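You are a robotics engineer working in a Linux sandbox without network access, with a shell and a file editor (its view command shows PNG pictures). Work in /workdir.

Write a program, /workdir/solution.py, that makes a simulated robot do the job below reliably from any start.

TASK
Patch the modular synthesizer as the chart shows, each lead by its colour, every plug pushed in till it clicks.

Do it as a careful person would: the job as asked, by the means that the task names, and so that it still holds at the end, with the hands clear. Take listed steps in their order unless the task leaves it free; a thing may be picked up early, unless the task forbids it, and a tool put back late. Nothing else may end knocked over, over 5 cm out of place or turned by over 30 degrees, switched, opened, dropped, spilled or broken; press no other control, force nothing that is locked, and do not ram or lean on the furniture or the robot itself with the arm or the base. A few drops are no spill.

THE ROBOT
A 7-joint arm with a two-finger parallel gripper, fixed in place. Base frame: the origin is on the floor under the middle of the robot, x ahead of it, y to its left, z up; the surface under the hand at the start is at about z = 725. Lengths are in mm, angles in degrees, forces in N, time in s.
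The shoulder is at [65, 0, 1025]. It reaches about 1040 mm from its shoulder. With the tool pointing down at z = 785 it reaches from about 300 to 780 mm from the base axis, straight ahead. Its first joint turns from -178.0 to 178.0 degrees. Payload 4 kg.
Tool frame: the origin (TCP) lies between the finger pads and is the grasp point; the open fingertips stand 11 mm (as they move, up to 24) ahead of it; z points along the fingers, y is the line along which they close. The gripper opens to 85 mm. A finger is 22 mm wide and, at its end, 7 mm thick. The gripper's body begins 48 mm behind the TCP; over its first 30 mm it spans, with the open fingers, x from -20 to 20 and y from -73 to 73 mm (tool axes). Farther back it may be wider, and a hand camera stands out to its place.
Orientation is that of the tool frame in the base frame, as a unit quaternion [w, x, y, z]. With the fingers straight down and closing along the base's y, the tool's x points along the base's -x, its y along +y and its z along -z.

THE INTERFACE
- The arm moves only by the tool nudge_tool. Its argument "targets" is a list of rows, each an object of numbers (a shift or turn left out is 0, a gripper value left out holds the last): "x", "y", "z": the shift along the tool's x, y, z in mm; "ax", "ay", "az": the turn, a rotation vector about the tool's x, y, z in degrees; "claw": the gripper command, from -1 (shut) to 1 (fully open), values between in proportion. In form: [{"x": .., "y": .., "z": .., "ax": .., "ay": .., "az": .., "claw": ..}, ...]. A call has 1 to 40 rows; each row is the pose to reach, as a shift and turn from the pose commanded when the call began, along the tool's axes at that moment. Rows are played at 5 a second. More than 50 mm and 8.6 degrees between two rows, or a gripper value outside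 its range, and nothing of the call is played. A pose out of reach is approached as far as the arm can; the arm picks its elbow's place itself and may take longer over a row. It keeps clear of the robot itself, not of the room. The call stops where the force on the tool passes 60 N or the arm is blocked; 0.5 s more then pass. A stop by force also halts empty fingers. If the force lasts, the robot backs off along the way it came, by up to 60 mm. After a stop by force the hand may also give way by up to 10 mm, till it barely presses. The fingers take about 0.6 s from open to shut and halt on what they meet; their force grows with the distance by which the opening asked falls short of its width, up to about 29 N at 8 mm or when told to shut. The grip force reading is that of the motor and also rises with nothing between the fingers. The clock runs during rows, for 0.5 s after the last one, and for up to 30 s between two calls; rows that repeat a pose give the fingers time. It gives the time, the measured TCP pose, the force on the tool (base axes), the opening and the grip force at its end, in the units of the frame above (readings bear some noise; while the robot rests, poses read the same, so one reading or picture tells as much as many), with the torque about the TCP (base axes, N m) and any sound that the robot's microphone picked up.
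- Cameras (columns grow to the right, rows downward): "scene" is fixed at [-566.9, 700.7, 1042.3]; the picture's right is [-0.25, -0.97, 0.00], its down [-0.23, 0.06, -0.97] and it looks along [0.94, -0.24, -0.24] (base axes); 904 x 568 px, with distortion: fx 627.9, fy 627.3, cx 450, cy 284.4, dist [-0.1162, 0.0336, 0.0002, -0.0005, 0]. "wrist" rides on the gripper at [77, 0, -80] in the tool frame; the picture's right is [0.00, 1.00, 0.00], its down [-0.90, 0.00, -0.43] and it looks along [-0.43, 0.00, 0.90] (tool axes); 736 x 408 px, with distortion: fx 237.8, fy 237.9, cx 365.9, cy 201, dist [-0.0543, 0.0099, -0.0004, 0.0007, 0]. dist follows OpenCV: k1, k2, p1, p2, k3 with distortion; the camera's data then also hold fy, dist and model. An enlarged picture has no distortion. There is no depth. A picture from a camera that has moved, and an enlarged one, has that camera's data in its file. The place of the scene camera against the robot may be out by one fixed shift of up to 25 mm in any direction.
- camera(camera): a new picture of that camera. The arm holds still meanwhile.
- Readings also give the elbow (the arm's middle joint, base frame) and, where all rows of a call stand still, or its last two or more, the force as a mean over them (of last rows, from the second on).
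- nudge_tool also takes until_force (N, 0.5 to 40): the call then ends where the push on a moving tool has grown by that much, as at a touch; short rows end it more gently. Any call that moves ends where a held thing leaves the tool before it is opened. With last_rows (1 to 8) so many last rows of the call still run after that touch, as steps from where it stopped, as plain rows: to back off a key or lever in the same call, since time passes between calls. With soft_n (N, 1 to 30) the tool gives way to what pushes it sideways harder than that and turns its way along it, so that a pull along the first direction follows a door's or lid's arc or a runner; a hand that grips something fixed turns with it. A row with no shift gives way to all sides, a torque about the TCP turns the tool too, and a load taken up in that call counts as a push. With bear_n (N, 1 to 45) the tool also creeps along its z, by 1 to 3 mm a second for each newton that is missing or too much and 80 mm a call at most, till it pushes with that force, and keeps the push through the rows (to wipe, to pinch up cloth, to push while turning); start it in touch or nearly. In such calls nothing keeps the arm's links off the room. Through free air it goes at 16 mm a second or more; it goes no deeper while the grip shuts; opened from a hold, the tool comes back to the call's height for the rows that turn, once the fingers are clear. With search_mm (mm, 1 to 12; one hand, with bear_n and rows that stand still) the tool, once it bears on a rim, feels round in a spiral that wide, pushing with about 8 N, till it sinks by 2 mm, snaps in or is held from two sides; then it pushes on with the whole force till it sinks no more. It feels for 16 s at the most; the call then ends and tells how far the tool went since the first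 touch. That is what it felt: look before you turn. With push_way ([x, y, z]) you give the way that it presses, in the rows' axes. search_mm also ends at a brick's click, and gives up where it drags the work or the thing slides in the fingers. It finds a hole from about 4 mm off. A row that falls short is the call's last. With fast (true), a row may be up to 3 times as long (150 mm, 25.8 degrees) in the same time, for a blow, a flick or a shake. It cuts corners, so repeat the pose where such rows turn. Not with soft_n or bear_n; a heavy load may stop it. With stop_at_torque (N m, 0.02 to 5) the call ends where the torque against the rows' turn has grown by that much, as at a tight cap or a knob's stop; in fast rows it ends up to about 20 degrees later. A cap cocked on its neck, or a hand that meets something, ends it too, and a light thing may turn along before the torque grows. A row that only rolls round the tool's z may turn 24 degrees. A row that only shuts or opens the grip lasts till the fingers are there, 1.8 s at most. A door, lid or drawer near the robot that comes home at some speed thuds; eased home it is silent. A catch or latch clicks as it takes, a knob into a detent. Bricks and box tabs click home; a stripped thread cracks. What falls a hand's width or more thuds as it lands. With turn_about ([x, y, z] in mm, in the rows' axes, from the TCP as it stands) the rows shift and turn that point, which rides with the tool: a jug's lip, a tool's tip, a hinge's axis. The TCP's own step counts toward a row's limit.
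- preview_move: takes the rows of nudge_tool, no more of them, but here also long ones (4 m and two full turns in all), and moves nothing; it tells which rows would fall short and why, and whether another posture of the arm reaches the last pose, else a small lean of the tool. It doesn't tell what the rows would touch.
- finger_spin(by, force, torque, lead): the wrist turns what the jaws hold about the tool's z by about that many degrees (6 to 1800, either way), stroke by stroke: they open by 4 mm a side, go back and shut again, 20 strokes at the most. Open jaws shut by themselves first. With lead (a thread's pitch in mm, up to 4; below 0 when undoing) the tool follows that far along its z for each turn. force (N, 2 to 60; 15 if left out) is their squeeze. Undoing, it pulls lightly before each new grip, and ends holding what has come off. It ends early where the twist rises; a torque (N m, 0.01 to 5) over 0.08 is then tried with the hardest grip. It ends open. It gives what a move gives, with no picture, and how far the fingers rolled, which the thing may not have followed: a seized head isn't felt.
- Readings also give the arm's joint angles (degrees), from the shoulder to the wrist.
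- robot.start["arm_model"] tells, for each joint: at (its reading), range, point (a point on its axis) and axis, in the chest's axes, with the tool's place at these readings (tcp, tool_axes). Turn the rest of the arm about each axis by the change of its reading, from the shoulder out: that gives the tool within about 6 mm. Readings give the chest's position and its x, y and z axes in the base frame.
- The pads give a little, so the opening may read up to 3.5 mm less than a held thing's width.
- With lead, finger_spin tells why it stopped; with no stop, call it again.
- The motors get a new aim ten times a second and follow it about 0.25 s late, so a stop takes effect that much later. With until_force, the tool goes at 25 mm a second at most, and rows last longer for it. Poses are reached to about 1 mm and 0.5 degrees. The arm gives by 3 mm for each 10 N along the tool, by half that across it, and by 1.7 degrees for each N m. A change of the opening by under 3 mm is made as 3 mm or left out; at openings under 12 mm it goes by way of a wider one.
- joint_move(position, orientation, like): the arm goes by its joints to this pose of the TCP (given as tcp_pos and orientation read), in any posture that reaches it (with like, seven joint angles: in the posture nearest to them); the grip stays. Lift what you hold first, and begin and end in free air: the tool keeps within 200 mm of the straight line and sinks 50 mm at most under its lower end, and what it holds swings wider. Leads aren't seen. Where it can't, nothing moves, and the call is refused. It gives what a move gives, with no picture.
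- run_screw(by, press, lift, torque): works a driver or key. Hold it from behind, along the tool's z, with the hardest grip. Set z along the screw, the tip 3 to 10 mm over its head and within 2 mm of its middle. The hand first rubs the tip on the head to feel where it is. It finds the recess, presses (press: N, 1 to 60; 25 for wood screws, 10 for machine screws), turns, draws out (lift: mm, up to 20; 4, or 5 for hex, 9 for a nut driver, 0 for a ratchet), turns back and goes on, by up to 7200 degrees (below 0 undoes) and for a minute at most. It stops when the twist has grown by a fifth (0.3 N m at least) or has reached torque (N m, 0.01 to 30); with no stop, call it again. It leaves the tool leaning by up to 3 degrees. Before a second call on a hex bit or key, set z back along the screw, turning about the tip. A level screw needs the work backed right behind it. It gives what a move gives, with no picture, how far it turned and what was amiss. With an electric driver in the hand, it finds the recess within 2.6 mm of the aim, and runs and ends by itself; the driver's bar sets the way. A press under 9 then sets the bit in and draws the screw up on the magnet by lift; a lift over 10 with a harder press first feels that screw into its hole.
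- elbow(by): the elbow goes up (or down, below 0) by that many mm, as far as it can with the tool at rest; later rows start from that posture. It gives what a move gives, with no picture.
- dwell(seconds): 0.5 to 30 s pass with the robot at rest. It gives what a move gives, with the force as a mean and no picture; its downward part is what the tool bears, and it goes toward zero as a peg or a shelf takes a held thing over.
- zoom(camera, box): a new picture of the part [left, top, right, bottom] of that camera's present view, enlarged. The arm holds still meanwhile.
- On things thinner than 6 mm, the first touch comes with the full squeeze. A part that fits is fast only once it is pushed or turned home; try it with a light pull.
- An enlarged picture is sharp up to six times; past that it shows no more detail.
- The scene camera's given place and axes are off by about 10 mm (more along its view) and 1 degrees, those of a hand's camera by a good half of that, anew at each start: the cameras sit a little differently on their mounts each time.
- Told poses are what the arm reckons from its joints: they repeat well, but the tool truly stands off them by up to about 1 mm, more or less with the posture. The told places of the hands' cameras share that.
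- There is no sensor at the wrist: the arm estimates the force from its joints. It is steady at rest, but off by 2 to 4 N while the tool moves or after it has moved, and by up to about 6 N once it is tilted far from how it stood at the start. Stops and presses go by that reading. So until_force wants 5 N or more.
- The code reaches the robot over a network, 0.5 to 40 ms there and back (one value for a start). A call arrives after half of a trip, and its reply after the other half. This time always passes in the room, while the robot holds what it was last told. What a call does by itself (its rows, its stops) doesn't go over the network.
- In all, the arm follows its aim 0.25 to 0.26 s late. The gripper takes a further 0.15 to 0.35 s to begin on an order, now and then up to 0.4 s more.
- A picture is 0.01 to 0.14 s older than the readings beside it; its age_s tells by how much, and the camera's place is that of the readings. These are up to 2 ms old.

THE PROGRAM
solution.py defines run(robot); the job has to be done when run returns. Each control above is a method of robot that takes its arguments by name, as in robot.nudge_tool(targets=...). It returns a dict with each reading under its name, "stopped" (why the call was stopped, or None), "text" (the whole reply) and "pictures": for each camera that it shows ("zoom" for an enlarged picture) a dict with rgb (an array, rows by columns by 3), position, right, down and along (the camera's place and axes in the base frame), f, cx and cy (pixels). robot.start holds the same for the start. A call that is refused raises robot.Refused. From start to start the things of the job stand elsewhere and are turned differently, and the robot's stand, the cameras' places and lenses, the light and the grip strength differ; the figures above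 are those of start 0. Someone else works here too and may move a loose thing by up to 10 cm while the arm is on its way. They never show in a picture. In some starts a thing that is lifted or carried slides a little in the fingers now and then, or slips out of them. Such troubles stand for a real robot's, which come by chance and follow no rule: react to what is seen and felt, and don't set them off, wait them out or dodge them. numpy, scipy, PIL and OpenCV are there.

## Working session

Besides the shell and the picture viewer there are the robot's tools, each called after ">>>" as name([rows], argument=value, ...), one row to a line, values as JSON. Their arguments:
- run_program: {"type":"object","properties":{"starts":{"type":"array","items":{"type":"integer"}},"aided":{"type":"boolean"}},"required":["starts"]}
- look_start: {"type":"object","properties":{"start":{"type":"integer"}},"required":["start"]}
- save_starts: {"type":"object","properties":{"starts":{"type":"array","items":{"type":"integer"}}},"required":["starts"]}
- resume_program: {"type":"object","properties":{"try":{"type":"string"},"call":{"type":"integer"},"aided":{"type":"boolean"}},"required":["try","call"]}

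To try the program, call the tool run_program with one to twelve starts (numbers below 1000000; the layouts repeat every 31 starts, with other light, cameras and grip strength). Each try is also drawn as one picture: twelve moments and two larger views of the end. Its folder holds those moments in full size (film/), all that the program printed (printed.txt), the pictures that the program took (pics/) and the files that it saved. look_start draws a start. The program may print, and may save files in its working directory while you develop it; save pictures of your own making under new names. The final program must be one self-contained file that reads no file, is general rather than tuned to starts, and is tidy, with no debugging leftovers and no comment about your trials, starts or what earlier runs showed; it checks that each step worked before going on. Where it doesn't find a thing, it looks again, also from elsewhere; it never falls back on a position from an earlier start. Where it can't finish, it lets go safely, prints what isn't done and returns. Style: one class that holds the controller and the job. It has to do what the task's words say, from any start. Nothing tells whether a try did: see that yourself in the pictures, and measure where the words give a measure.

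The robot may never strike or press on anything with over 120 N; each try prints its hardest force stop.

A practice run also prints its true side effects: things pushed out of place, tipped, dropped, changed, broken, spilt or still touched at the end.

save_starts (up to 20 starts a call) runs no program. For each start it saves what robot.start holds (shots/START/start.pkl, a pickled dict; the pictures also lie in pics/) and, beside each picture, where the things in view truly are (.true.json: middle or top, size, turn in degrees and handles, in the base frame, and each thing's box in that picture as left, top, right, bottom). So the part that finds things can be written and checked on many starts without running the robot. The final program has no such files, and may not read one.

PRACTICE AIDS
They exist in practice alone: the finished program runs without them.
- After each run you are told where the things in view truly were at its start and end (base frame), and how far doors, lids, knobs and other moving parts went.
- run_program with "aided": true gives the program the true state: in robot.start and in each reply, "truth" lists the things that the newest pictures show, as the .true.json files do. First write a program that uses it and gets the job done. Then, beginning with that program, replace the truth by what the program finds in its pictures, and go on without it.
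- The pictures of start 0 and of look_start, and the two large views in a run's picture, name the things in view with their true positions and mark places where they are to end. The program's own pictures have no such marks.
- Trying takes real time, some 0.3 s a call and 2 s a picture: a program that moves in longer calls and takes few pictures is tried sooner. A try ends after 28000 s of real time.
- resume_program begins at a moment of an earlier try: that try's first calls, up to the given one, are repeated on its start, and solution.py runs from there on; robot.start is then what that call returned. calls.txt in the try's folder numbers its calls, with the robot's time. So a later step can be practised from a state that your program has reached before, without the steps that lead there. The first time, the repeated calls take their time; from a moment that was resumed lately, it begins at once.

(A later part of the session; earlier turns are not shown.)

```bash
cd /workdir && wc -l core.py && sed -n 1,420p core.py
```

```text
1836 core.py
"""Patches a modular synthesizer as its chart shows. Lengths are in mm, forces in N."""
import numpy as np
import cv2
from scipy.optimize import least_squares
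from scipy.spatial.transform import Rotation

UP = np.array([0., 0., 1.])

# The arm: its joints' axes when it stands upright, the elbow's swings that plans allow, and the top of the mast by it.
JOINT_AXES = np.array([(0, 0, 1), (0, 1, 0), (0, 0, -1), (0, 1, 0), (0, 0, -1), (0, 1, 0), (0, 0, -1)], float)
SWIVELS = np.radians(np.arange(-24, 25, 6.))
MAST_TOP = np.array([-35., 152., 1200.])

# The synthesizer. Its axes: u to the right, v to the back, and up (on the panel: out of the panel).
SLOPE = np.radians(20)
PANEL_OVER_TABLE = 56.
TABLE_HEIGHT = 725.
JACKS = {(c, r): np.array([50 * (c - 2.5), 40. * (1 - r), 0.])
         for c in range(6) for r in range(3) if (c, r) != (0, 2)}
KNOBS = np.array([[50 * (c - 2.5), 68., 6.] for c in range(6)])

# Where the panel is measured from: toward u and v for each unit up, the hand's side, and the distance.
SIGHTINGS = ((0, -.3, 1, 260), (.6, -.2, 1, 220), (0, -.7, 1, 220), (0, -.3, -1, 260), (-.6, -.2, -1, 220),
             (0, 0, -1, 300), (.3, -.6, -1, 240), (-.3, -.5, 1, 280))

# The chart draws the same jacks on a board that leans behind the synthesizer.
CHART_SPOTS = np.array([(55. * (c - 2.5), 72 + 43. * (2 - r), 0.) for c, r in JACKS])
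CHART_SIZE = 212., 305.

# A plug, measured from the middle of its barrel toward its tip. Rims are (place, radius).
TIP = 26.
SEATED, DETENT = 14., 7.5
BARREL = np.array([(12, 4.5), (10, 6), (-11, 6), (-12, 5.2)])
PIN = np.array([(TIP, 0.8), (TIP - 2, 1.75)])
SIDE, FRONT, REAR, METAL, POINT, INNER = range(6)
PART_WEIGHTS = np.array([0.7, 1., 1., 1., 1.4, 0.8])
FLANKS = ([(t, 6, SIDE) for t in (-9.5, -6, -2.5, 1, 3.5, 6, 8.5)] + [(t, 1.75, METAL) for t in (17, 19.5, 22)]
          + [(t, 4 + 0.12 * (t + 12), REAR) for t in (-15.5, -18, -20.5)])
CURVES = ((BARREL, (-50, -35, -20, -10, 10, 20, 35, 50), FRONT), (BARREL, (120, 138, -120, -138), REAR),
          (PIN, (-60, -30, 0, 30, 60), POINT))
STEPS = (-11.5, 5.7, (-45, -22, 0, 22, 45)), (-22, 2.8, (-30, 0, 30))
HUES = {'red': (3, 11), 'orange': (24, 10), 'yellow': (47, 13), 'green': (130, 32), 'blue': (219, 20),
        'purple': (268, 27)}

# What it costs to take a plug at these angles from behind: the steeper, the lower the hand leans over the panel.
STEEPNESS = {30: 0, 35: 4, 40: 14, 45: 28}
# Angles of grasps that only serve to lay a plug down anew; below 0 the hand camera is on the cable's side.
FROM_ABOVE = 45, 60, 75, 90, 105, 120, -60, -75, -105
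# Openings of the fingers.
OPEN, CAGE, HOLDING = 22., 15.5, 12.
# How far a plug is carried from the jack that holds its twin.
TETHER = 300.
# The robot's time after which no new attempt is begun.
TIME_LIMIT = 4500.


def unit(v):
    v = np.asarray(v, float)
    return v / np.maximum(np.linalg.norm(v, axis=-1, keepdims=True), 1e-9)


def norm(v):
    return np.linalg.norm(v, axis=-1)


def between(a, b):
    return np.degrees(np.arccos(np.clip(np.sum(unit(a) * unit(b), -1), -1, 1)))


def turn(vector):
    return Rotation.from_rotvec(vector).as_matrix()


def rotvec(matrix):
    return Rotation.from_matrix(matrix).as_rotvec()


def about_z(angle):
    c, s, o = np.cos(angle), np.sin(angle), np.zeros_like(angle)
    return np.stack([c, -s, o, s, c, o, o, o, o + 1], -1).reshape(np.shape(angle) + (3, 3))


def about_y(angle):
    c, s, o = np.cos(angle), np.sin(angle), np.zeros_like(angle)
    return np.stack([c, o, s, o, o + 1, o, -s, o, c], -1).reshape(np.shape(angle) + (3, 3))


def frame(z, x):
    """Axes with this z, and x as near as can be to the given one."""
    z, x = np.broadcast_arrays(unit(z), x)
    x = unit(x - z * np.sum(x * z, -1, keepdims=True))
    return np.stack([x, np.cross(z, x), z], -1)


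def level_axes(yaw):
    back = np.array([np.cos(yaw), np.sin(yaw), 0.])
    return np.column_stack([np.cross(back, UP), back, UP])


def panel_axes(yaw):
    return level_axes(yaw) @ turn([SLOPE, 0, 0])


def project(view, points):
    v = (points - view['eye']) @ view['axes']
    depth = np.maximum(v[..., 2], 1)
    x, y = v[..., 0] / depth, v[..., 1] / depth
    if 'dist' in view:
        k1, k2, p1, p2, k3 = view['dist']
        r = np.minimum(x * x + y * y, 6)
        s = 1 + r * (k1 + r * (k2 + r * k3))
        x, y = (x * s + 2 * p1 * x * y + p2 * (r + 2 * x * x),
                y * s + p1 * (r + 2 * y * y) + 2 * p2 * x * y)
    return np.stack([view['cx'] + view['f'] * x, view['cy'] + view.get('fy', view['f']) * y], -1)


def rays(view, pixels):
    """The lines of sight through pixels, each as long as a unit of depth."""
    matrix = np.array([[view['f'], 0, view['cx']], [0, view.get('fy', view['f']), view['cy']], [0, 0, 1.]])
    flat = cv2.undistortPoints(np.array(pixels, float).reshape(-1, 1, 2), matrix,
                               np.array(view.get('dist', np.zeros(5)), float))[:, 0]
    return np.column_stack([flat, np.ones(len(flat))]) @ view['axes'].T


def sample(image, view, points, outside=0.):
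    uv = project(view, points).astype(np.float32)
    shape = uv.shape[:-1]
    count = int(np.prod(shape))
    width = min(count, 1024)
    flat = np.resize(uv.reshape(-1, 2), (-(-count // width), width, 2))
    values = cv2.remap(image, flat, None, cv2.INTER_LINEAR, borderValue=(outside,) * 4)
    return values.reshape((-1,) + image.shape[2:])[:count].reshape(shape + image.shape[2:])


def sheet(origin, a, b, along_a, along_b):
    return origin + along_a[None, :, None] * a + along_b[:, None, None] * b


def disc(size):
    return cv2.getStructuringElement(cv2.MORPH_ELLIPSE, (size, size))


def fingertip(opening):
    """How far the fingertips stand ahead of the TCP."""
    return 24 - 57 * (1 - np.sqrt(1 - ((opening / 2 - 6.2) / 57) ** 2))


def hand_boxes(opening):
    """The hand as boxes in the tool's axes: [box, low or high corner, axis]."""
    h, t = opening / 2, fingertip(opening)
    paired = [((-11, h, t - 38), (11, h + 7, t)), ((-8, h + 7, t - 45), (8, h + 14, t - 16))]
    return np.array(paired + [((a[0], -b[1], a[2]), (b[0], -a[1], b[2])) for a, b in paired] + [
        ((-20, -h - 33, t - 65), (20, h + 33, t - 42)), ((-20, -h - 48, t - 80), (20, h + 48, t - 65)),
        ((-20, -70, -100), (20, 70, t - 80)), ((-36, -40, -160), (36, 40, -92)), ((-36, -36, -335), (36, 36, -160)),
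        ((20, -15, -110), (94, 15, -79)), ((-53, -18, -115), (-29, 18, -80)), ((32, -48, -157), (75, 48, -135))], float)


def hand_points(opening):
    """Points along the edges of the hand's boxes."""
    points = []
    for low, high in hand_boxes(opening):
        step = 12 + 0.2 * max(-high[2], 0)
        ticks = [np.linspace(a, b, 1 + int(np.ceil((b - a) / step))) for a, b in zip(low, high)]
        grid = np.stack(np.meshgrid(*ticks), -1).reshape(-1, 3)
        points.append(grid[(np.isclose(grid, low) | np.isclose(grid, high)).sum(1) >= 2])
    return np.vstack(points)


def box_distance(offsets):
    """Distance from a convex solid, given the distances from its faces along the last axis."""
    return norm(np.maximum(offsets, 0)) + np.minimum(offsets.max(-1), 0)


class Patcher:
    def __init__(self, robot):
        self.robot = robot
        self.reading = robot.start
        self.aim = self.pose()
        self.opening = robot.start['opening']
        model = robot.start['arm_model']
        points = np.array(model['point']) @ np.array(robot.start['chest axes']) + robot.start['chest position']
        self.joint_range = np.array(model['range'])
        self.shoulder = np.r_[points[0, :2], points[1, 2]]
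        self.links = norm(np.diff([points[1], points[3], points[5], self.aim[0]], axis=0))
        self.flange = np.eye(3)
        self.flange = self.tool_axes(np.array(model['at'])).T @ self.aim[1]
        self.mount_error = np.zeros(6)
        wrist = self.make_view(robot.start['pictures']['wrist'])
        self.lens = {k: wrist[k] for k in ('f', 'fy', 'cx', 'cy', 'dist') if k in wrist}
        self.size = np.array(wrist['rgb'].shape[1::-1], float)
        p, r = self.aim
        self.told_mount = r.T @ (wrist['eye'] - p), r.T @ wrist['axes']
        self.origin = self.yaw = None
        self.chart = np.array([0., 150., 0., np.radians(63)])
        self.patch = {}
        self.plugged = {}
        self.unclicked, self.pushed_again = set(), set()
        self.loose = {}
        self.overview = self.tether = None
        self.tried, self.misses = [], 0
        self.clicked = self.popped = False

    def note(self, *words):  #dev
        pass  #dev

    def show(self, name, view, plugs=(), marks=(), dots=()):  #dev
        pass  #dev

    # ---- The arm

    def command(self, control, **arguments):
        """Calls a control of the robot, keeps its readings, and notes a plug's click or its popping out."""
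        self.reading = getattr(self.robot, control)(**arguments)
        heard = str(self.reading.get('heard'))
        if heard != 'None': self.note('HEARD', heard)
        self.clicked |= 'snap' in heard or 'click' in heard
        self.popped |= 'pop' in heard

    def pose(self):
        w, x, y, z = self.reading['orientation']
        return np.array(self.reading['tcp_pos'], float), Rotation.from_quat([x, y, z, w]).as_matrix()

    def joints(self):
        return np.array(self.reading['joint angles'], float)

    def force(self):
        return np.array(self.reading['wrist_force'], float)

    def tool_axes(self, q):
        q = np.radians(q)
        return (about_z(q[..., 0]) @ about_y(q[..., 1]) @ about_z(-q[..., 2]) @ about_y(q[..., 3])
                @ about_z(-q[..., 4]) @ about_y(q[..., 5]) @ about_z(-q[..., 6]) @ self.flange)

    def skeleton(self, q):
        """A point on each joint's axis and then the TCP; the joints' axes; and the tool's axes."""
        points, axes, r = [self.shoulder], [], np.eye(3)
        for angle, axis, length in zip(np.radians(q), JOINT_AXES, np.insert(self.links, (0, 0, 1, 2), 0)):
            axes.append(r @ axis)
            r = r @ cv2.Rodrigues(angle * axis)[0]
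            points.append(points[-1] + length * r[:, 2])
        return np.array(points), np.array(axes), r @ self.flange

    def arm_room(self, elbow, wrist, tcp):
        """How clear the forearm and the hand are of the wall, the mast and the arm's own foot."""
        def from_post(point, top):
            return np.hypot(norm((point - top)[..., :2]), np.maximum(point[..., 2] - top[2], 0))

        rooms = [self.wall_distance(elbow) - 80, self.wall_distance(wrist) - 57,
                 from_post((wrist + 2 * tcp) / 3, self.shoulder) - 130]
        rooms += [from_post(point, MAST_TOP) - 85 for point in ((elbow + 2 * wrist) / 3, wrist, (wrist + tcp) / 2, tcp)]
        return np.min(np.broadcast_arrays(*rooms), 0)

    def droop(self, points):
        """How far the elbow of a skeleton stands under the highest place it could swing to."""
        line, out = unit(points[5] - points[0]), points[3] - points[0]
        out = out - line * (out @ line)
        return norm(out) * norm(line[:2]) - out[2]

    def postures(self, p, r):
        """For each pose, the joint angles of the postures that reach it, and how cramped each of them is."""
        a, b, c = self.links
        reach = (p - c * r[..., 2] - self.shoulder)[:, None]
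        span, line = norm(reach), unit(reach)
        bend = np.arccos(np.clip((span ** 2 - a * a - b * b) / (2 * a * b), -1, 1))
        lift = np.arctan2(b * np.sin(bend), a + b * np.cos(bend))[..., None]
        high = unit(UP - line * line[..., 2:])
        out = np.cos(SWIVELS)[:, None] * high + np.sin(SWIVELS)[:, None] * np.cross(line, high)
        upper, hinge = np.cos(lift) * line + np.sin(lift) * out, np.cross(out, line)
        q1, q2 = np.arctan2(upper[..., 1], upper[..., 0]), np.arccos(np.clip(upper[..., 2], -1, 1))
        behind = np.cos(q1 - np.arctan2(line[..., 1], line[..., 0])) < -0.3
        q1, q2 = np.where(behind, q1 - np.pi * np.sign(q1), q1), np.where(behind, -q2, q2)
        axes = about_z(q1) @ about_y(q2)
        q3 = np.arctan2(np.sum(hinge * axes[..., 0], -1), np.sum(hinge * axes[..., 1], -1))
        q4 = bend + 0 * q3
        rest = np.swapaxes(axes @ about_z(-q3) @ about_y(q4), -1, -2) @ (r @ self.flange.T)[:, None]
        q = np.degrees(np.concatenate([np.stack([
            q1, q2, q3, q4, -np.arctan2(side * rest[..., 1, 2], side * rest[..., 0, 2]),
            side * np.arccos(np.clip(rest[..., 2, 2], -1, 1)),
            -np.arctan2(side * rest[..., 2, 1], -side * rest[..., 2, 0])], -1) for side in (1, -1)], 1))
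        room = (np.minimum(q - self.joint_range[:, 0], self.joint_range[:, 1] - q) * [1, 2, 1, 3, .6, 2, .7]).min(-1)
        clear = self.arm_room(self.shoulder + a * upper, self.shoulder + reach, p[:, None])
        room = np.minimum(room, np.tile(clear, 2) / 2)
        return q, np.where(room < 3, np.inf, np.maximum(30 - room, 0) + 0.05 * np.abs(q[..., [4, 6]]).sum(-1)
                           + 0.5 * np.abs(np.degrees(np.tile(SWIVELS, 2))))

    def posture(self, p, r, near):
        """For each pose, the best posture to go to from the joint angles near, and its cost."""
        q, cost = self.postures(p, r)
        cost = cost + 0.08 * norm((q - near) * [1, 1, 1, 1, 1, 1, 0.7])
        best = cost.argmin(1)
        return q[np.arange(len(q)), best], cost.min(1)

    @staticmethod
    def rows(start, poses, step=40., swing=8.):
        """Poses along straight lines from start through the given ones."""
        out = []
        p0, r0 = start
        for p, r in poses:
            w = rotvec(r0.T @ r)
            n = int(np.ceil(max(1, norm(p - p0) / step, np.degrees(norm(w)) / swing) - 1e-6))
            out += [(p0 + (p - p0) * i / n, r0 @ turn(w * i / n)) for i in range(1, n + 1)]
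            p0, r0 = p, r
        return out

    def rehearse(self, q, rows):
        """Plays rows on a model of the arm, which takes the shortest steps of its joints.

        Gives the last joint angles and the number of rows before the elbow wants raising; None if the arm can't follow.
        """
        pause = len(rows)
        points, axes, tool = self.skeleton(q)
        least = min(self.arm_room(*points[3::2]) - 5, 0)
        limits = np.minimum(self.joint_range[:, 0] + 2, q - 1), np.maximum(self.joint_range[:, 1] - 2, q + 1)
        limits[0][1] = min(-25, q[1] - 1)
        for k, (p, r) in enumerate(rows):
            raising = self.droop(points) > 50
            pause = min(pause, max(k, 4)) if raising else pause
            for step in range(30):
                jacobian = np.vstack([np.cross(axes, points[7] - points[:7]).T, 300 * axes.T])
                error = np.r_[p - points[7], 300 * rotvec(r @ tool.T)]
                change = jacobian.T @ np.linalg.solve(jacobian @ jacobian.T + 25 * np.eye(6), error)
                if raising and step > 1 and self.droop(points) > 14:
                    free = np.linalg.svd(jacobian)[2][-1]
                    change += 0.12 * free * np.sign(free[1] * np.cross(axes[1], points[3] - points[0])[2])
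                elif norm(error) < 3 or step > 3 + 26 * raising:
                    break
                q = q + np.degrees(change) * min(1, 0.3 / np.abs(change).max())
                points, axes, tool = self.skeleton(q)
            if norm(error) > 8 or np.any(q < limits[0]) or np.any(q > limits[1]) or self.arm_room(*points[3::2]) < least:
                return None
        return q, pause

    def can_follow(self, q, start, path):
        """The joint angles at the end of a path, or None if there is no path or the arm can't follow it."""
        rehearsal = path and self.rehearse(q, self.rows(start, path))
        return rehearsal[0] if rehearsal else None

    def relative(self, poses):
        p0, r0 = self.aim
        keys = 'x', 'y', 'z', 'ax', 'ay', 'az'
        return [dict(zip(keys, map(float, np.r_[r0.T @ (p - p0), np.degrees(rotvec(r0.T @ r))])))
                for p, r in poses]

    def in_reach(self, poses):
        try:
            text = self.robot.preview_move(targets=self.relative(poses[::-1 - len(poses) // 40][::-1]))['text']
        except self.robot.Refused as refusal:
            self.note('preview refused', refusal)
            return False
        if 'fall short' in text: self.note('   preview', len(poses), text[:200])
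        return 'fall short' not in text

    def move(self, *poses, step=40., swing=8., settle=0, **options):
        """Goes through the poses; tells whether the arm got to the last without being stopped."""
        path = self.rows(self.aim, poses, step, swing) + [poses[-1]] * settle
        for i in range(0, len(path), 21):
            part = path[i:i + 21]
            self.command('nudge_tool', targets=self.relative(part), **options)
            self.aim = part[-1]
            if self.reading['stopped'] or self.off(self.aim) > 30:
                self.note('   move ended', str(self.reading['stopped'])[:90], self.off(self.aim), self.force(), self.joints())
                self.aim = self.pose()
                return False
        return True

    def travel(self, path, step=40., swing=8.):
        """Follows a path through the air, each leg checked beforehand, and raises the elbow between the legs."""
        rows = self.rows(self.aim, path, step, swing)
        while rows:
            self.raise_elbow()
            rehearsal = self.rehearse(self.joints(), rows)
            if not rehearsal:
                self.note('   rehearsal failed', len(rows))
                return False
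            count = rehearsal[1] if rehearsal[1] < len(rows) - 2 else len(rows)
            leg, rows = rows[:count], rows[count:]
            if not (self.in_reach(leg) and self.move(*leg, settle=1)):
                return False
        return True

    def shift(self, by, **options):
        return self.move((self.aim[0] + by, self.aim[1]), **options)

    def off(self, pose):
        p, r = self.pose()
        return norm(p - pose[0]) + 150 * norm(rotvec(r.T @ pose[1]))

    def fingers(self, opening):
        self.opening = max(opening, HOLDING)
        self.command('nudge_tool', targets=[{'claw': float(np.clip(opening / 42.5 - 1, -1, 1))}])
        return self.reading['opening']

    def raise_elbow(self):
        """Swings the elbow back to the top, if it has drifted to one side."""
        if self.droop(self.skeleton(self.joints())[0]) > 35:
            before, t = self.joints(), self.reading['t']  #dev
            try:
                self.command('elbow', by=300.)
            except self.robot.Refused:
                pass
            self.note('elbow', before, self.joints(), self.reading['t'] - t, self.off(self.aim))

    def jump(self, p, r, q):
        """Goes to a pose by the joints, which also unwinds the arm."""
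        x, y, z, w = Rotation.from_matrix(r).as_quat()
        try:
            self.command('joint_move', position=[float(v) for v in p], like=[float(v) for v in q],
                         orientation=[float(v) for v in (w, x, y, z)])
        except self.robot.Refused as refusal:
            self.note('jump refused', refusal)
            return False
        arrived = self.off((p, r)) < 15
        self.aim = (p, r) if arrived else self.pose()
        return arrived

    # ---- What stands in the hand's way

    def on_panel(self, local):
        return self.origin + np.asarray(local, float) @ panel_axes(self.yaw).T
```

```bash
cd /workdir && sed -n 420,830p core.py
```

```text
    def on_table(self, local):
        return self.origin - UP * PANEL_OVER_TABLE + np.asarray(local, float) @ level_axes(self.yaw).T

    def table_place(self, points):
        return (points - self.origin + UP * PANEL_OVER_TABLE) @ level_axes(self.yaw)

    def normal(self):
        return panel_axes(self.yaw)[:, 2]

    def support(self, points):
        """Distance from the table and the synthesizer's case."""
        u, v, w = np.moveaxis(self.table_place(points), -1, 0)
        over = (points - self.origin) @ self.normal() - 4 * (np.abs(u) > 148)
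        return np.minimum(w, box_distance(np.stack([np.abs(u) - 162, np.maximum(-65 - v, v - 100), over], -1)))

    def chart_frame(self, chart):
        """The middle of the chart's foot and its axes, for its shift along u and v, its turn and its slope."""
        return self.on_table([chart[0], chart[1], 0]), level_axes(self.yaw + chart[2]) @ turn([chart[3], 0, 0])

    def chart_distance(self, points):
        foot, axes = self.chart_frame(self.chart)
        across, along, ahead = np.moveaxis((points - foot) @ axes, -1, 0)
        return box_distance(np.stack([np.abs(across) - CHART_SIZE[0], along - CHART_SIZE[1], ahead - 3], -1))

    def wall_distance(self, points):
        """Distance from where the wall at the bench's right end may be."""
        u, v, _ = np.moveaxis(self.table_place(points), -1, 0)
        return 548 - u - 0.12 * np.abs(v)

    def clearance(self, points):
        """Distance from all that is hard: the supports, the knobs, the chart, and the ends of the bench."""
        u, v, w = np.moveaxis(self.table_place(points), -1, 0)
        across, along, over = np.moveaxis((points - self.origin) @ panel_axes(self.yaw), -1, 0)
        column = np.clip(np.round(across / 50 + 2.5), 0, 5) * 50 - 125
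        knobs = box_distance(np.stack([np.hypot(across - column, along - KNOBS[0, 1]) - 10, over - 15], -1))
        return np.minimum.reduce([self.support(points), knobs, self.chart_distance(points), self.wall_distance(points),
                                  np.maximum(u + 430, w - 70)])

    def room(self, p, r, opening):
        """For each pose, how clear of hard things the hand is; parts far from the fingertips want a margin."""
        points = hand_points(opening)
        margin = np.clip(0.05 * (norm(points - [0, 0, 24]) - 30), 0, 12)
        room = (self.clearance(p[:, None] + points @ np.swapaxes(r, 1, 2)) - margin).min(1)
        if self.plugged:
            plugs = self.on_panel([JACKS[j] + [0, 0, h] for j in self.plugged for h in (10, 20, 28)])
            room = np.minimum(room, self.gaps(p, r, opening, plugs).min(1) - 7)
        return room

    @staticmethod
    def gaps(p, r, opening, points):
        """Distances of points from the hand: [pose, point]."""
        local = ((points - p[:, None]) @ r).astype(np.float32)
        gaps = np.full(local.shape[:2], np.inf, np.float32)
        for low, high in hand_boxes(opening).astype(np.float32):
            gaps = np.minimum(gaps, box_distance(np.maximum(low - local, local - high)))
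        return gaps

    def brushing(self, p, r, opening):
        """For each pose, a cost for pushing into the cables that rise from the plugs on the panel."""
        if not self.plugged:
            return np.zeros(len(p))
        heights = np.array([42., 56, 70, 85, 100])
        points = self.on_panel([JACKS[j] + [0, 0, h] for j in self.plugged for h in heights])
        weights = np.tile((42 / heights) ** 2, len(self.plugged))
        return np.clip(8 - self.gaps(p, r, opening, points), 0, 25) @ weights

    def over_cables(self, p, r, opening):
        """For each pose, how far the hand reaches down into the space where the plugged cables arch."""
        if not self.plugged:
            return np.zeros(len(p))
        u, v, w = np.moveaxis(self.table_place(p[:, None] + hand_points(opening) @ np.swapaxes(r, 1, 2)), -1, 0)
        depth = np.minimum.reduce([210 - np.abs(u), v + 150, 150 - v, 170 - w])
        return np.maximum(depth, 0).max(1)

    # ---- Ways through the air

    def route(self, start, near, goal, posture, opening):
        """Poses that lead up from start, across and down to goal, turning as the joints would; None if none do."""
        (p0, r0), (p1, r1) = start, goal
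        count = int(np.clip(max(np.abs(posture - near).max() / 22, norm(p1 - p0) / 70), 1, 8)) + 1
        t = np.linspace(0, 1, count + 1)
        r = self.tool_axes(near + t[:, None] * (posture - near))
        r = r @ turn((1 - t[:, None]) * rotvec(r[0].T @ r0) + t[:, None] * rotvec(r[-1].T @ r1))
        least = min(self.room(np.array([p0, p1]), np.array([r0, r1]), opening).min() - 1, 20)
        low, high = sorted((p0[2], p1[2]))
        levels = [low] + list(np.arange(low + 60, high - 20, 60)) + [high + rise for rise in (0, 50, 100, 160, 230)]
        inward = np.sin(np.pi * t)[:, None] * unit((self.shoulder - (p0 + p1) / 2) * [1, 1, 0])
        best, lowest = None, np.inf
        for detour, level in ((detour, level) for detour in (0, 90, -90) for level in levels):
            if detour and best:
                break
            p = p0 + t[:, None] * (p1 - p0) + detour * inward
            p[:, 2] = np.maximum(p[:, 2], level)
            all_p, all_r = np.vstack([p, (p0 + p[0]) / 2, (p1 + p[-1]) / 2]), np.concatenate([r, [r0, r1]])
            if np.isinf(self.postures(p[1:], r[1:])[1].min(1)).any() or self.room(all_p, all_r, opening).min() < least:
                continue
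            cost = self.over_cables(p, r, opening).mean() * norm(p1 - p0) / 100 + 0.05 * level
            if self.tether is not None:
                cost += 3 * max(norm(p - self.tether).max() - TETHER, 0)
            if cost < lowest:
                best, lowest = list(zip(p, r)) + [goal], cost
        return best and [pose for pose, before in zip(best, [start] + best)
                         if norm(pose[0] - before[0]) + norm(rotvec(before[1].T @ pose[1])) > 1e-3] or None

    def go_to_best(self, p, r, cost, tries=10):
        """Goes to the cheapest of these poses that the arm can get to."""
        for unwound in (False, True):
            self.raise_elbow()
            q, travel = self.posture(p, r, self.joints())
            total = cost + travel + np.where(self.room(p, r, self.opening) > 15, 0, np.inf)
            for _ in range(tries):
                k = total.argmin()
                if np.isinf(total[k]):
                    break
                if self.off((p[k], r[k])) < 6:
                    return True
                path = self.route(self.aim, self.joints(), (p[k], r[k]), q[k], self.opening)
                if path and self.travel(path):
                    self.note('went', q[k], self.joints(), self.reading['t'])
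                    return True
                total = total + 40 * (norm(q - q[k]) < 45)
                total[k] = np.inf
            if unwound or not self.unwind():
                break
        return False

    def unwind(self):
        """Brings the empty hand high up and the arm into an easy posture."""
        self.note('UNWIND', self.joints())
        self.shift(UP * np.clip(330 - self.table_place(self.aim[0])[2], 0, 250))
        heading = unit((self.origin - self.shoulder) * [1, 1, 0])
        for side in (1, -1):
            p = self.shoulder * [1, 1, 0] + 430 * heading + UP * (self.on_table([0, 0, 400])[2])
            r = frame(-UP, side * np.cross(UP, heading))
            q, cost = self.postures(p[None], r[None])
            if self.jump(p, r, q[0, (cost[0] + np.abs(q[0, :, 4])).argmin()]):
                return True
        return False

    # ---- The cameras

    def make_view(self, picture, on_hand=True):
        view = {k: picture[k] for k in ('rgb', 'f', 'fy', 'cx', 'cy', 'dist') if k in picture}
        u, _, vt = np.linalg.svd(np.column_stack([picture['right'], picture['down'], picture['along']]))
        view.update(told=(np.array(picture['position'], float), u @ vt), pose=self.pose(), opening=self.opening)
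        return self.corrected(view, self.mount_error * on_hand)

    @staticmethod
    def corrected(view, error):
        eye, axes = view['told']
        return dict(view, eye=eye + axes @ error[:3], axes=axes @ turn(error[3:]))

    def camera_at(self, p, r):
        told = p + r @ self.told_mount[0], r @ self.told_mount[1]
        return self.corrected(dict(self.lens, told=told), self.mount_error)

    def picture(self):
        return self.make_view(self.robot.camera(camera='wrist')['pictures']['wrist'])

    def close_up(self, point, half_width):
        camera = self.camera_at(*self.pose())
        depth = max((point - camera['eye']) @ camera['axes'][:, 2], 30)
        half = self.size / 2 * np.clip(camera['f'] * half_width / depth / (self.size[0] / 2), 1 / 6, 0.9)
        middle = np.clip(project(camera, point), half, self.size - half)
        box = [int(round(v)) for v in np.r_[middle - half, middle + half]]
        return self.make_view(self.robot.zoom(camera='wrist', box=box)['pictures']['zoom'])

    def look_at(self, target, distance, liking=None, tilts=(0, 18, 34), above=14.):
        """Brings the hand camera to where it sees target, clear of the fingers.

        liking gives a cost for the directions from the target to the camera and for the tool's axes.
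        """
        tilt, around, roll = np.radians([(t, a, s) for t in tilts for a in range(0, 360, 45 if t else 360)
                                         for s in range(0, 360, 30)]).T
        towards = np.column_stack([np.sin(tilt) * np.cos(around), np.sin(tilt) * np.sin(around), np.cos(tilt)])
        towards = towards @ level_axes(self.yaw).T
        sight = frame(-towards, np.column_stack([np.cos(roll), np.sin(roll), 0 * roll]) @ level_axes(self.yaw).T)
        r = sight @ turn([-np.radians(above), 0, 0]) @ self.told_mount[1].T
        p = target + distance * towards - r @ self.told_mount[0]
        blocked = self.clearance(target + towards[:, None] * np.linspace(25, 200, 8)[:, None]).min(1) < 5
        cost = (0.2 * np.degrees(tilt) + 100 * blocked + 0.5 * self.over_cables(p, r, self.opening)
                + (liking(towards, r) if liking else 0))
        return self.go_to_best(p, r, cost)

    # ---- Finding the synthesizer

    def search_panel(self, view, heights):
        """The score, middle and heading with which the pattern of jacks and knobs best fits a picture."""
        grey = view['rgb'].astype(np.float32).mean(2)
        ground = cv2.morphologyEx(grey, cv2.MORPH_CLOSE, disc(17))
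        dark = np.minimum(cv2.GaussianBlur((ground - grey) / (ground + 10), (0, 0), 1.3), 0.35)
        dull = (1 - cv2.GaussianBlur(grey, (0, 0), 1.3) / (ground + 1)
                + np.clip(0.5 - ground / np.percentile(grey, 98), 0, 1)).astype(np.float32)
        marks = np.vstack([list(JACKS.values()), KNOBS])
        blank = np.array([(50 * (c - 2), v, 0) for c in range(5) for v in (-40, 0, 40, 68)]
                         + [(-125, -40, 0)] * 3 + [(u, v, 0) for u in (-143, 143) for v in (0, 40)], float)
        points = np.vstack([marks, blank])
        kinds = [(round(z, 1), i < len(marks)) for i, z in enumerate((points @ panel_axes(0).T)[:, 2])]
        cell, rim = 3., 60
        xs, ys = np.arange(-300, 1000, cell), np.arange(-950, 950, cell)
        best = (-1,)
        for height in heights:
            planes = {}
            for z, marked in set(kinds):
                grid = sheet(UP * (height + z), np.eye(3)[0], np.eye(3)[1], xs, ys)
                planes[z, marked] = (sample(dark, view, grid) / len(marks) if marked
                                     else -sample(dull, view, grid, 0.1) / len(blank))
            for yaw in np.radians(np.arange(-90, 91, 2.)):
                shifts = np.round((points @ panel_axes(yaw).T)[:, :2] / cell).astype(int)
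                score = np.zeros((len(ys) - 2 * rim, len(xs) - 2 * rim), np.float32)
                for (i, j), kind in zip(shifts, kinds):
                    score += planes[kind][rim + j:len(ys) - rim + j, rim + i:len(xs) - rim + i]
                j, i = np.unravel_index(score.argmax(), score.shape)
                if score[j, i] > best[0]:
                    best = score[j, i], np.array([xs[i + rim], ys[j + rim], height]), yaw
        return best

    def find_rings(self, view, reach, jacks=JACKS, least=0.6):
        """Where the printed rings round the jacks lie in the picture: {jack: (column, row)}."""
        cell = 0.25
        ticks = np.arange(-8, 8.01, cell)
        radius = np.hypot(*np.meshgrid(ticks, ticks))
        pattern = cv2.GaussianBlur(((radius < 4.3) | (radius > 6.5)).astype(np.float32), (0, 0), 1.2)
        mask = ((radius > 4.7) & (radius < 7.9)).astype(np.float32)
        grey = np.log(view['rgb'].astype(np.float32).mean(2) + 12)
        ticks = np.arange(-8 - reach, 8.01 + reach, cell)
        u, v, _ = panel_axes(self.yaw).T
        found = {}
        for jack in jacks:
            middle = self.on_panel(JACKS[jack])
            patch = sample(grey, view, sheet(middle, u, v, ticks, ticks), -1)
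            if np.mean(patch < 0) > 0.3:
                continue
            match = np.nan_to_num(cv2.matchTemplate(patch, pattern, cv2.TM_CCOEFF_NORMED, mask=mask), posinf=0)
            j, i = np.unravel_index(match.argmax(), match.shape)
            if match[j, i] < least or not (0 < i < len(match) - 1 and 0 < j < len(match) - 1):
                continue
            offset = [k + 0.5 * (a - c) / (a - 2 * b + c - 1e-9) for k, (a, b, c)
                      in ((i, match[j, i - 1:i + 2]), (j, match[j - 1:j + 2, i]))]
            du, dv = np.array(offset) * cell - reach
            found[jack] = du * u + dv * v
        typical = np.median(list(found.values()), 0) if found else 0
        return {jack: project(view, self.on_panel(JACKS[jack]) + offset)
                for jack, offset in found.items() if norm(offset - typical) < 9}

    def fit_panel(self, sightings):
        """Fits the panel's place and the hand camera's mount to the rings seen from several poses."""
        def residuals(x):
            out = [(x[2:3] - TABLE_HEIGHT - PANEL_OVER_TABLE) / 2, x[4:7] / [6, 6, 12], x[7:10] / 0.012]
            for k, (view, rings) in enumerate(sightings):
                slack = x[10 + 6 * k:16 + 6 * k]
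                points = x[:3] + np.array([JACKS[j] for j in rings]) @ panel_axes(x[3]).T
                seen = project(self.corrected(view, x[4:10] + slack), points)
                out += [(seen - np.array(list(rings.values()))).ravel() / 0.3, slack[:3] / 0.5, slack[3:] / 0.002]
            return np.concatenate(out)

        x = np.r_[self.origin, self.yaw, self.mount_error, np.zeros(6 * len(sightings))]
        scale = np.r_[1, 1, 1, 0.005, [1, 1, 1, 0.005, 0.005, 0.005] * (len(sightings) + 1)]
        x = least_squares(residuals, x, x_scale=scale).x
        fit = least_squares(residuals, x, x_scale=scale, loss='soft_l1', f_scale=2)
        self.origin, self.yaw, self.mount_error = fit.x[:3], fit.x[3], fit.x[4:10]
        self.note('panel', len(sightings[-1][1]), np.median(np.abs(fit.fun)), self.origin, np.degrees(self.yaw), self.mount_error[:3], self.joints())
        return np.median(np.abs(fit.fun))

    def calibrate(self):
        """Measures the panel's place and the hand camera's mount: from several sides, with the hand turned both ways."""
        sightings, hands, error = [], [], np.inf
        axes = level_axes(self.yaw)
        first = np.sign(self.aim[1][:, 0] @ axes[:, 0])
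        for count, (u, v, side, distance) in enumerate(SIGHTINGS, 1):
            self.look_at(self.origin, distance, lambda t, r: between(t, axes @ [u * first, v, 1])
                         + 0.7 * between(r[..., 0], axes @ [side * first, 0.1, 0]))
            view = self.close_up(self.origin, 170)
            rings = self.find_rings(view, 19)
            if len(rings) >= 5:
                sightings.append((view, rings))
                hands.append(self.aim[1][:, 0])
                error = self.fit_panel(sightings)
            if count >= 5 and len(sightings) >= 4 and between(hands[0], hands).max() > 100 and error < 1:
                return True
            if count >= 3 and not sightings:
                break
        return len(sightings) >= 4 and error < 1

    def find_synthesizer(self):
        """Seeks the panel in the scene camera's picture or, failing that, from high above; then measures it."""
        height = TABLE_HEIGHT + PANEL_OVER_TABLE
        view = self.make_view(self.robot.camera(camera='scene')['pictures']['scene'], False)
        for distance in (300, 420, 360):
            _, self.origin, self.yaw = self.search_panel(view, height + np.arange(-30, 31, 10.))
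            self.origin[2], self.mount_error = height, np.zeros(6)
            self.look_at(self.origin, distance)
            _, self.origin, self.yaw = self.search_panel(self.picture(), height + np.arange(-10, 21, 10.))
            if self.calibrate():
                return True
            self.unwind()
            view = self.picture()
        return False

    # ---- Reading the chart

    def chart_spots(self, view):
        """Where the chart's drawn jacks lie in the picture, or None."""
        foot, axes = self.chart_frame(self.chart)
        grid = sheet(foot, axes[:, 0], axes[:, 1], np.arange(-340., 340), np.arange(10., 260))
        flat = cv2.GaussianBlur(np.log(sample(view['rgb'], view, grid).astype(np.float32) + 10), (0, 0), 0.6)
        edges = ((cv2.Sobel(flat, -1, 1, 0) + 1j * cv2.Sobel(flat, -1, 0, 1)) ** 2).sum(2)
        edges = cv2.GaussianBlur(np.dstack([edges.real, edges.imag]).astype(np.float32), (0, 0), 0.8)
        edges /= norm(edges)[..., None] + 0.1
        x, y = np.meshgrid(np.arange(-10, 11), np.arange(-10, 11))
        ring = np.exp(-((np.hypot(x, y) - 7.2) / 1.8) ** 2 + 2j * np.arctan2(y, x))
        round_ = cv2.filter2D(edges[..., 0], -1, ring.real) + cv2.filter2D(edges[..., 1], -1, ring.imag)
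        j, i = np.nonzero((round_ == cv2.dilate(round_, disc(21))) & (round_ > 0.25 * np.abs(ring).sum()))
        order = np.argsort(-round_[j, i])[:30]
        found, places = (i + 1j * j)[order], grid[j, i][order]
        spots = CHART_SPOTS[:, 0] + 1j * CHART_SPOTS[:, 1]
        guesses = [a + (b - a) / 110 * (spots - spot) for a in found for b in found for spot in spots
                   if abs((b - a) / 110 - 1) < 0.3]
        if not guesses:
            return None
        misses = np.abs(np.array(guesses)[..., None] - found)
        misses = misses[np.minimum(misses.min(2), 14).sum(1).argmin()]
        seen, matched = project(view, places[misses.argmin(1)]), misses.min(1) < 14

        def drawn(chart):
            foot, axes = self.chart_frame(chart)
            return project(view, foot + CHART_SPOTS @ axes.T)

        chart = least_squares(lambda chart: (drawn(chart) - seen)[matched].ravel(), self.chart,
                              x_scale=[1, 1, 0.005, 0.005], loss='soft_l1').x
        spots = drawn(chart)
        apart = norm(spots[:, None] - project(view, places)).min(1) / norm(spots[0] - spots[1])
        self.note('chart', chart[:2], np.degrees(chart[2:]), np.sort(apart)[-4:])
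        if apart.max() > 0.12:
            return None
        self.chart = chart
        return spots

    def chart_leads(self, view):
        """{colour: its two jacks} as the chart shows in this picture, or None if it can't be made out."""
        if self.chart_spots(view) is None:
            return None
        foot, axes = self.chart_frame(self.chart)
        circle = np.array([(np.cos(a), np.sin(a), 0) for a in np.arange(12) * np.pi / 6])
        leads = {}
        for jack, spot in zip(JACKS, CHART_SPOTS):
            middle, inner, paper = (sample(view['rgb'], view, foot + (spot + radius * circle) @ axes.T) + 1.
                                    for radius in (1, 3, 13))
            rgb = np.median(np.vstack([middle, inner]), 0) / np.median(paper, 0)
            hue, saturation, _ = cv2.cvtColor(np.float32([[rgb]]), cv2.COLOR_RGB2HSV)[0, 0]
            if saturation > 0.3:
                colour = min(HUES, key=lambda c: abs((hue - HUES[c][0] + 180) % 360 - 180))
                leads.setdefault(colour, []).append(jack)
            elif middle.mean() > 0.97 * np.median(paper, 0).mean():
                leads.setdefault('white', []).append(jack)
        self.note('chart leads', leads)
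        return leads if leads and all(len(jacks) == 2 for jacks in leads.values()) else None

    def read_chart(self):
        """Reads the chart from several places, till two readings agree."""
        readings = []
        for u, v, distance in ((0, -.7, 370), (-.3, -.6, 400), (.3, -.6, 400), (0, -.4, 340), (0, -1, 300), (0, -.3, 430)):
            foot, axes = self.chart_frame(self.chart)
            middle = foot + axes @ CHART_SPOTS.mean(0)
            towards = level_axes(self.yaw) @ [u, v, 1]
            self.look_at(middle, distance, lambda t, r: between(t, towards), tilts=(18, 34, 45), above=17)
            view = self.close_up(middle, 330)
            self.show('chart', view)
            leads = self.chart_leads(view)
            if leads and leads in readings:
                self.patch = leads
                return True
            readings.append(leads)
        self.patch = max(filter(None, readings), key=len, default={})
        return bool(self.patch)

    # ---- Plugs in pictures

    @staticmethod
    def balanced(rgb):
        """The picture without its colour cast."""
        some = rgb[::6, ::6].reshape(-1, 3) + 1.
        some = some[(some.mean(1) > 50) & (some.max(1) < 252)]
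        chroma, white = some / some.mean(1, keepdims=True), np.array([1.05, 1, 0.95])
        for tolerance in (0.25, 0.12, 0.06):
            grey = np.abs(chroma / white - 1).max(1, initial=0) < tolerance
            if grey.sum() > 50:
                white = np.median(chroma[grey], 0)
        return cv2.GaussianBlur((rgb / white / 255).astype(np.float32), (0, 0), 0.6)

    def tint(self, view, colour):
        """How much each pixel looks like a lead of this colour, from 0 to 1."""
        if 'hsv' not in view:
            rgb = self.balanced(view['rgb'])
            view['hsv'], view['light'] = cv2.cvtColor(rgb, cv2.COLOR_RGB2HSV), np.log(rgb.mean(2) + 0.05)
        if colour not in view:
            hue, saturation, value = np.moveaxis(view['hsv'], 2, 0)
            if colour == 'white':
                distance = max(self.table_place(view['eye'])[2], 100)
                shrink = min(1, distance / view['f'] / 0.8)
                small = cv2.resize(view['light'], None, fx=shrink, fy=shrink, interpolation=cv2.INTER_AREA)
                size = int(34 * view['f'] * shrink / distance) | 1
                ground = cv2.medianBlur(np.uint8(np.clip(small * 75 + 230, 0, 255)), size) / 75 - 230 / 75
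                ground = np.maximum(ground, cv2.morphologyEx(small, cv2.MORPH_OPEN, disc(size // 2 | 1)))
                rise = view['light'] - cv2.resize(ground, view['light'].shape[::-1])
                like = np.clip((rise - 0.04) / 0.1, 0, 1) * np.clip((0.24 - saturation) / 0.08, 0, 1)
            else:
                middle, width = HUES[colour]
                apart = np.abs((hue - middle + 180) % 360 - 180)
                chroma = saturation * value
```

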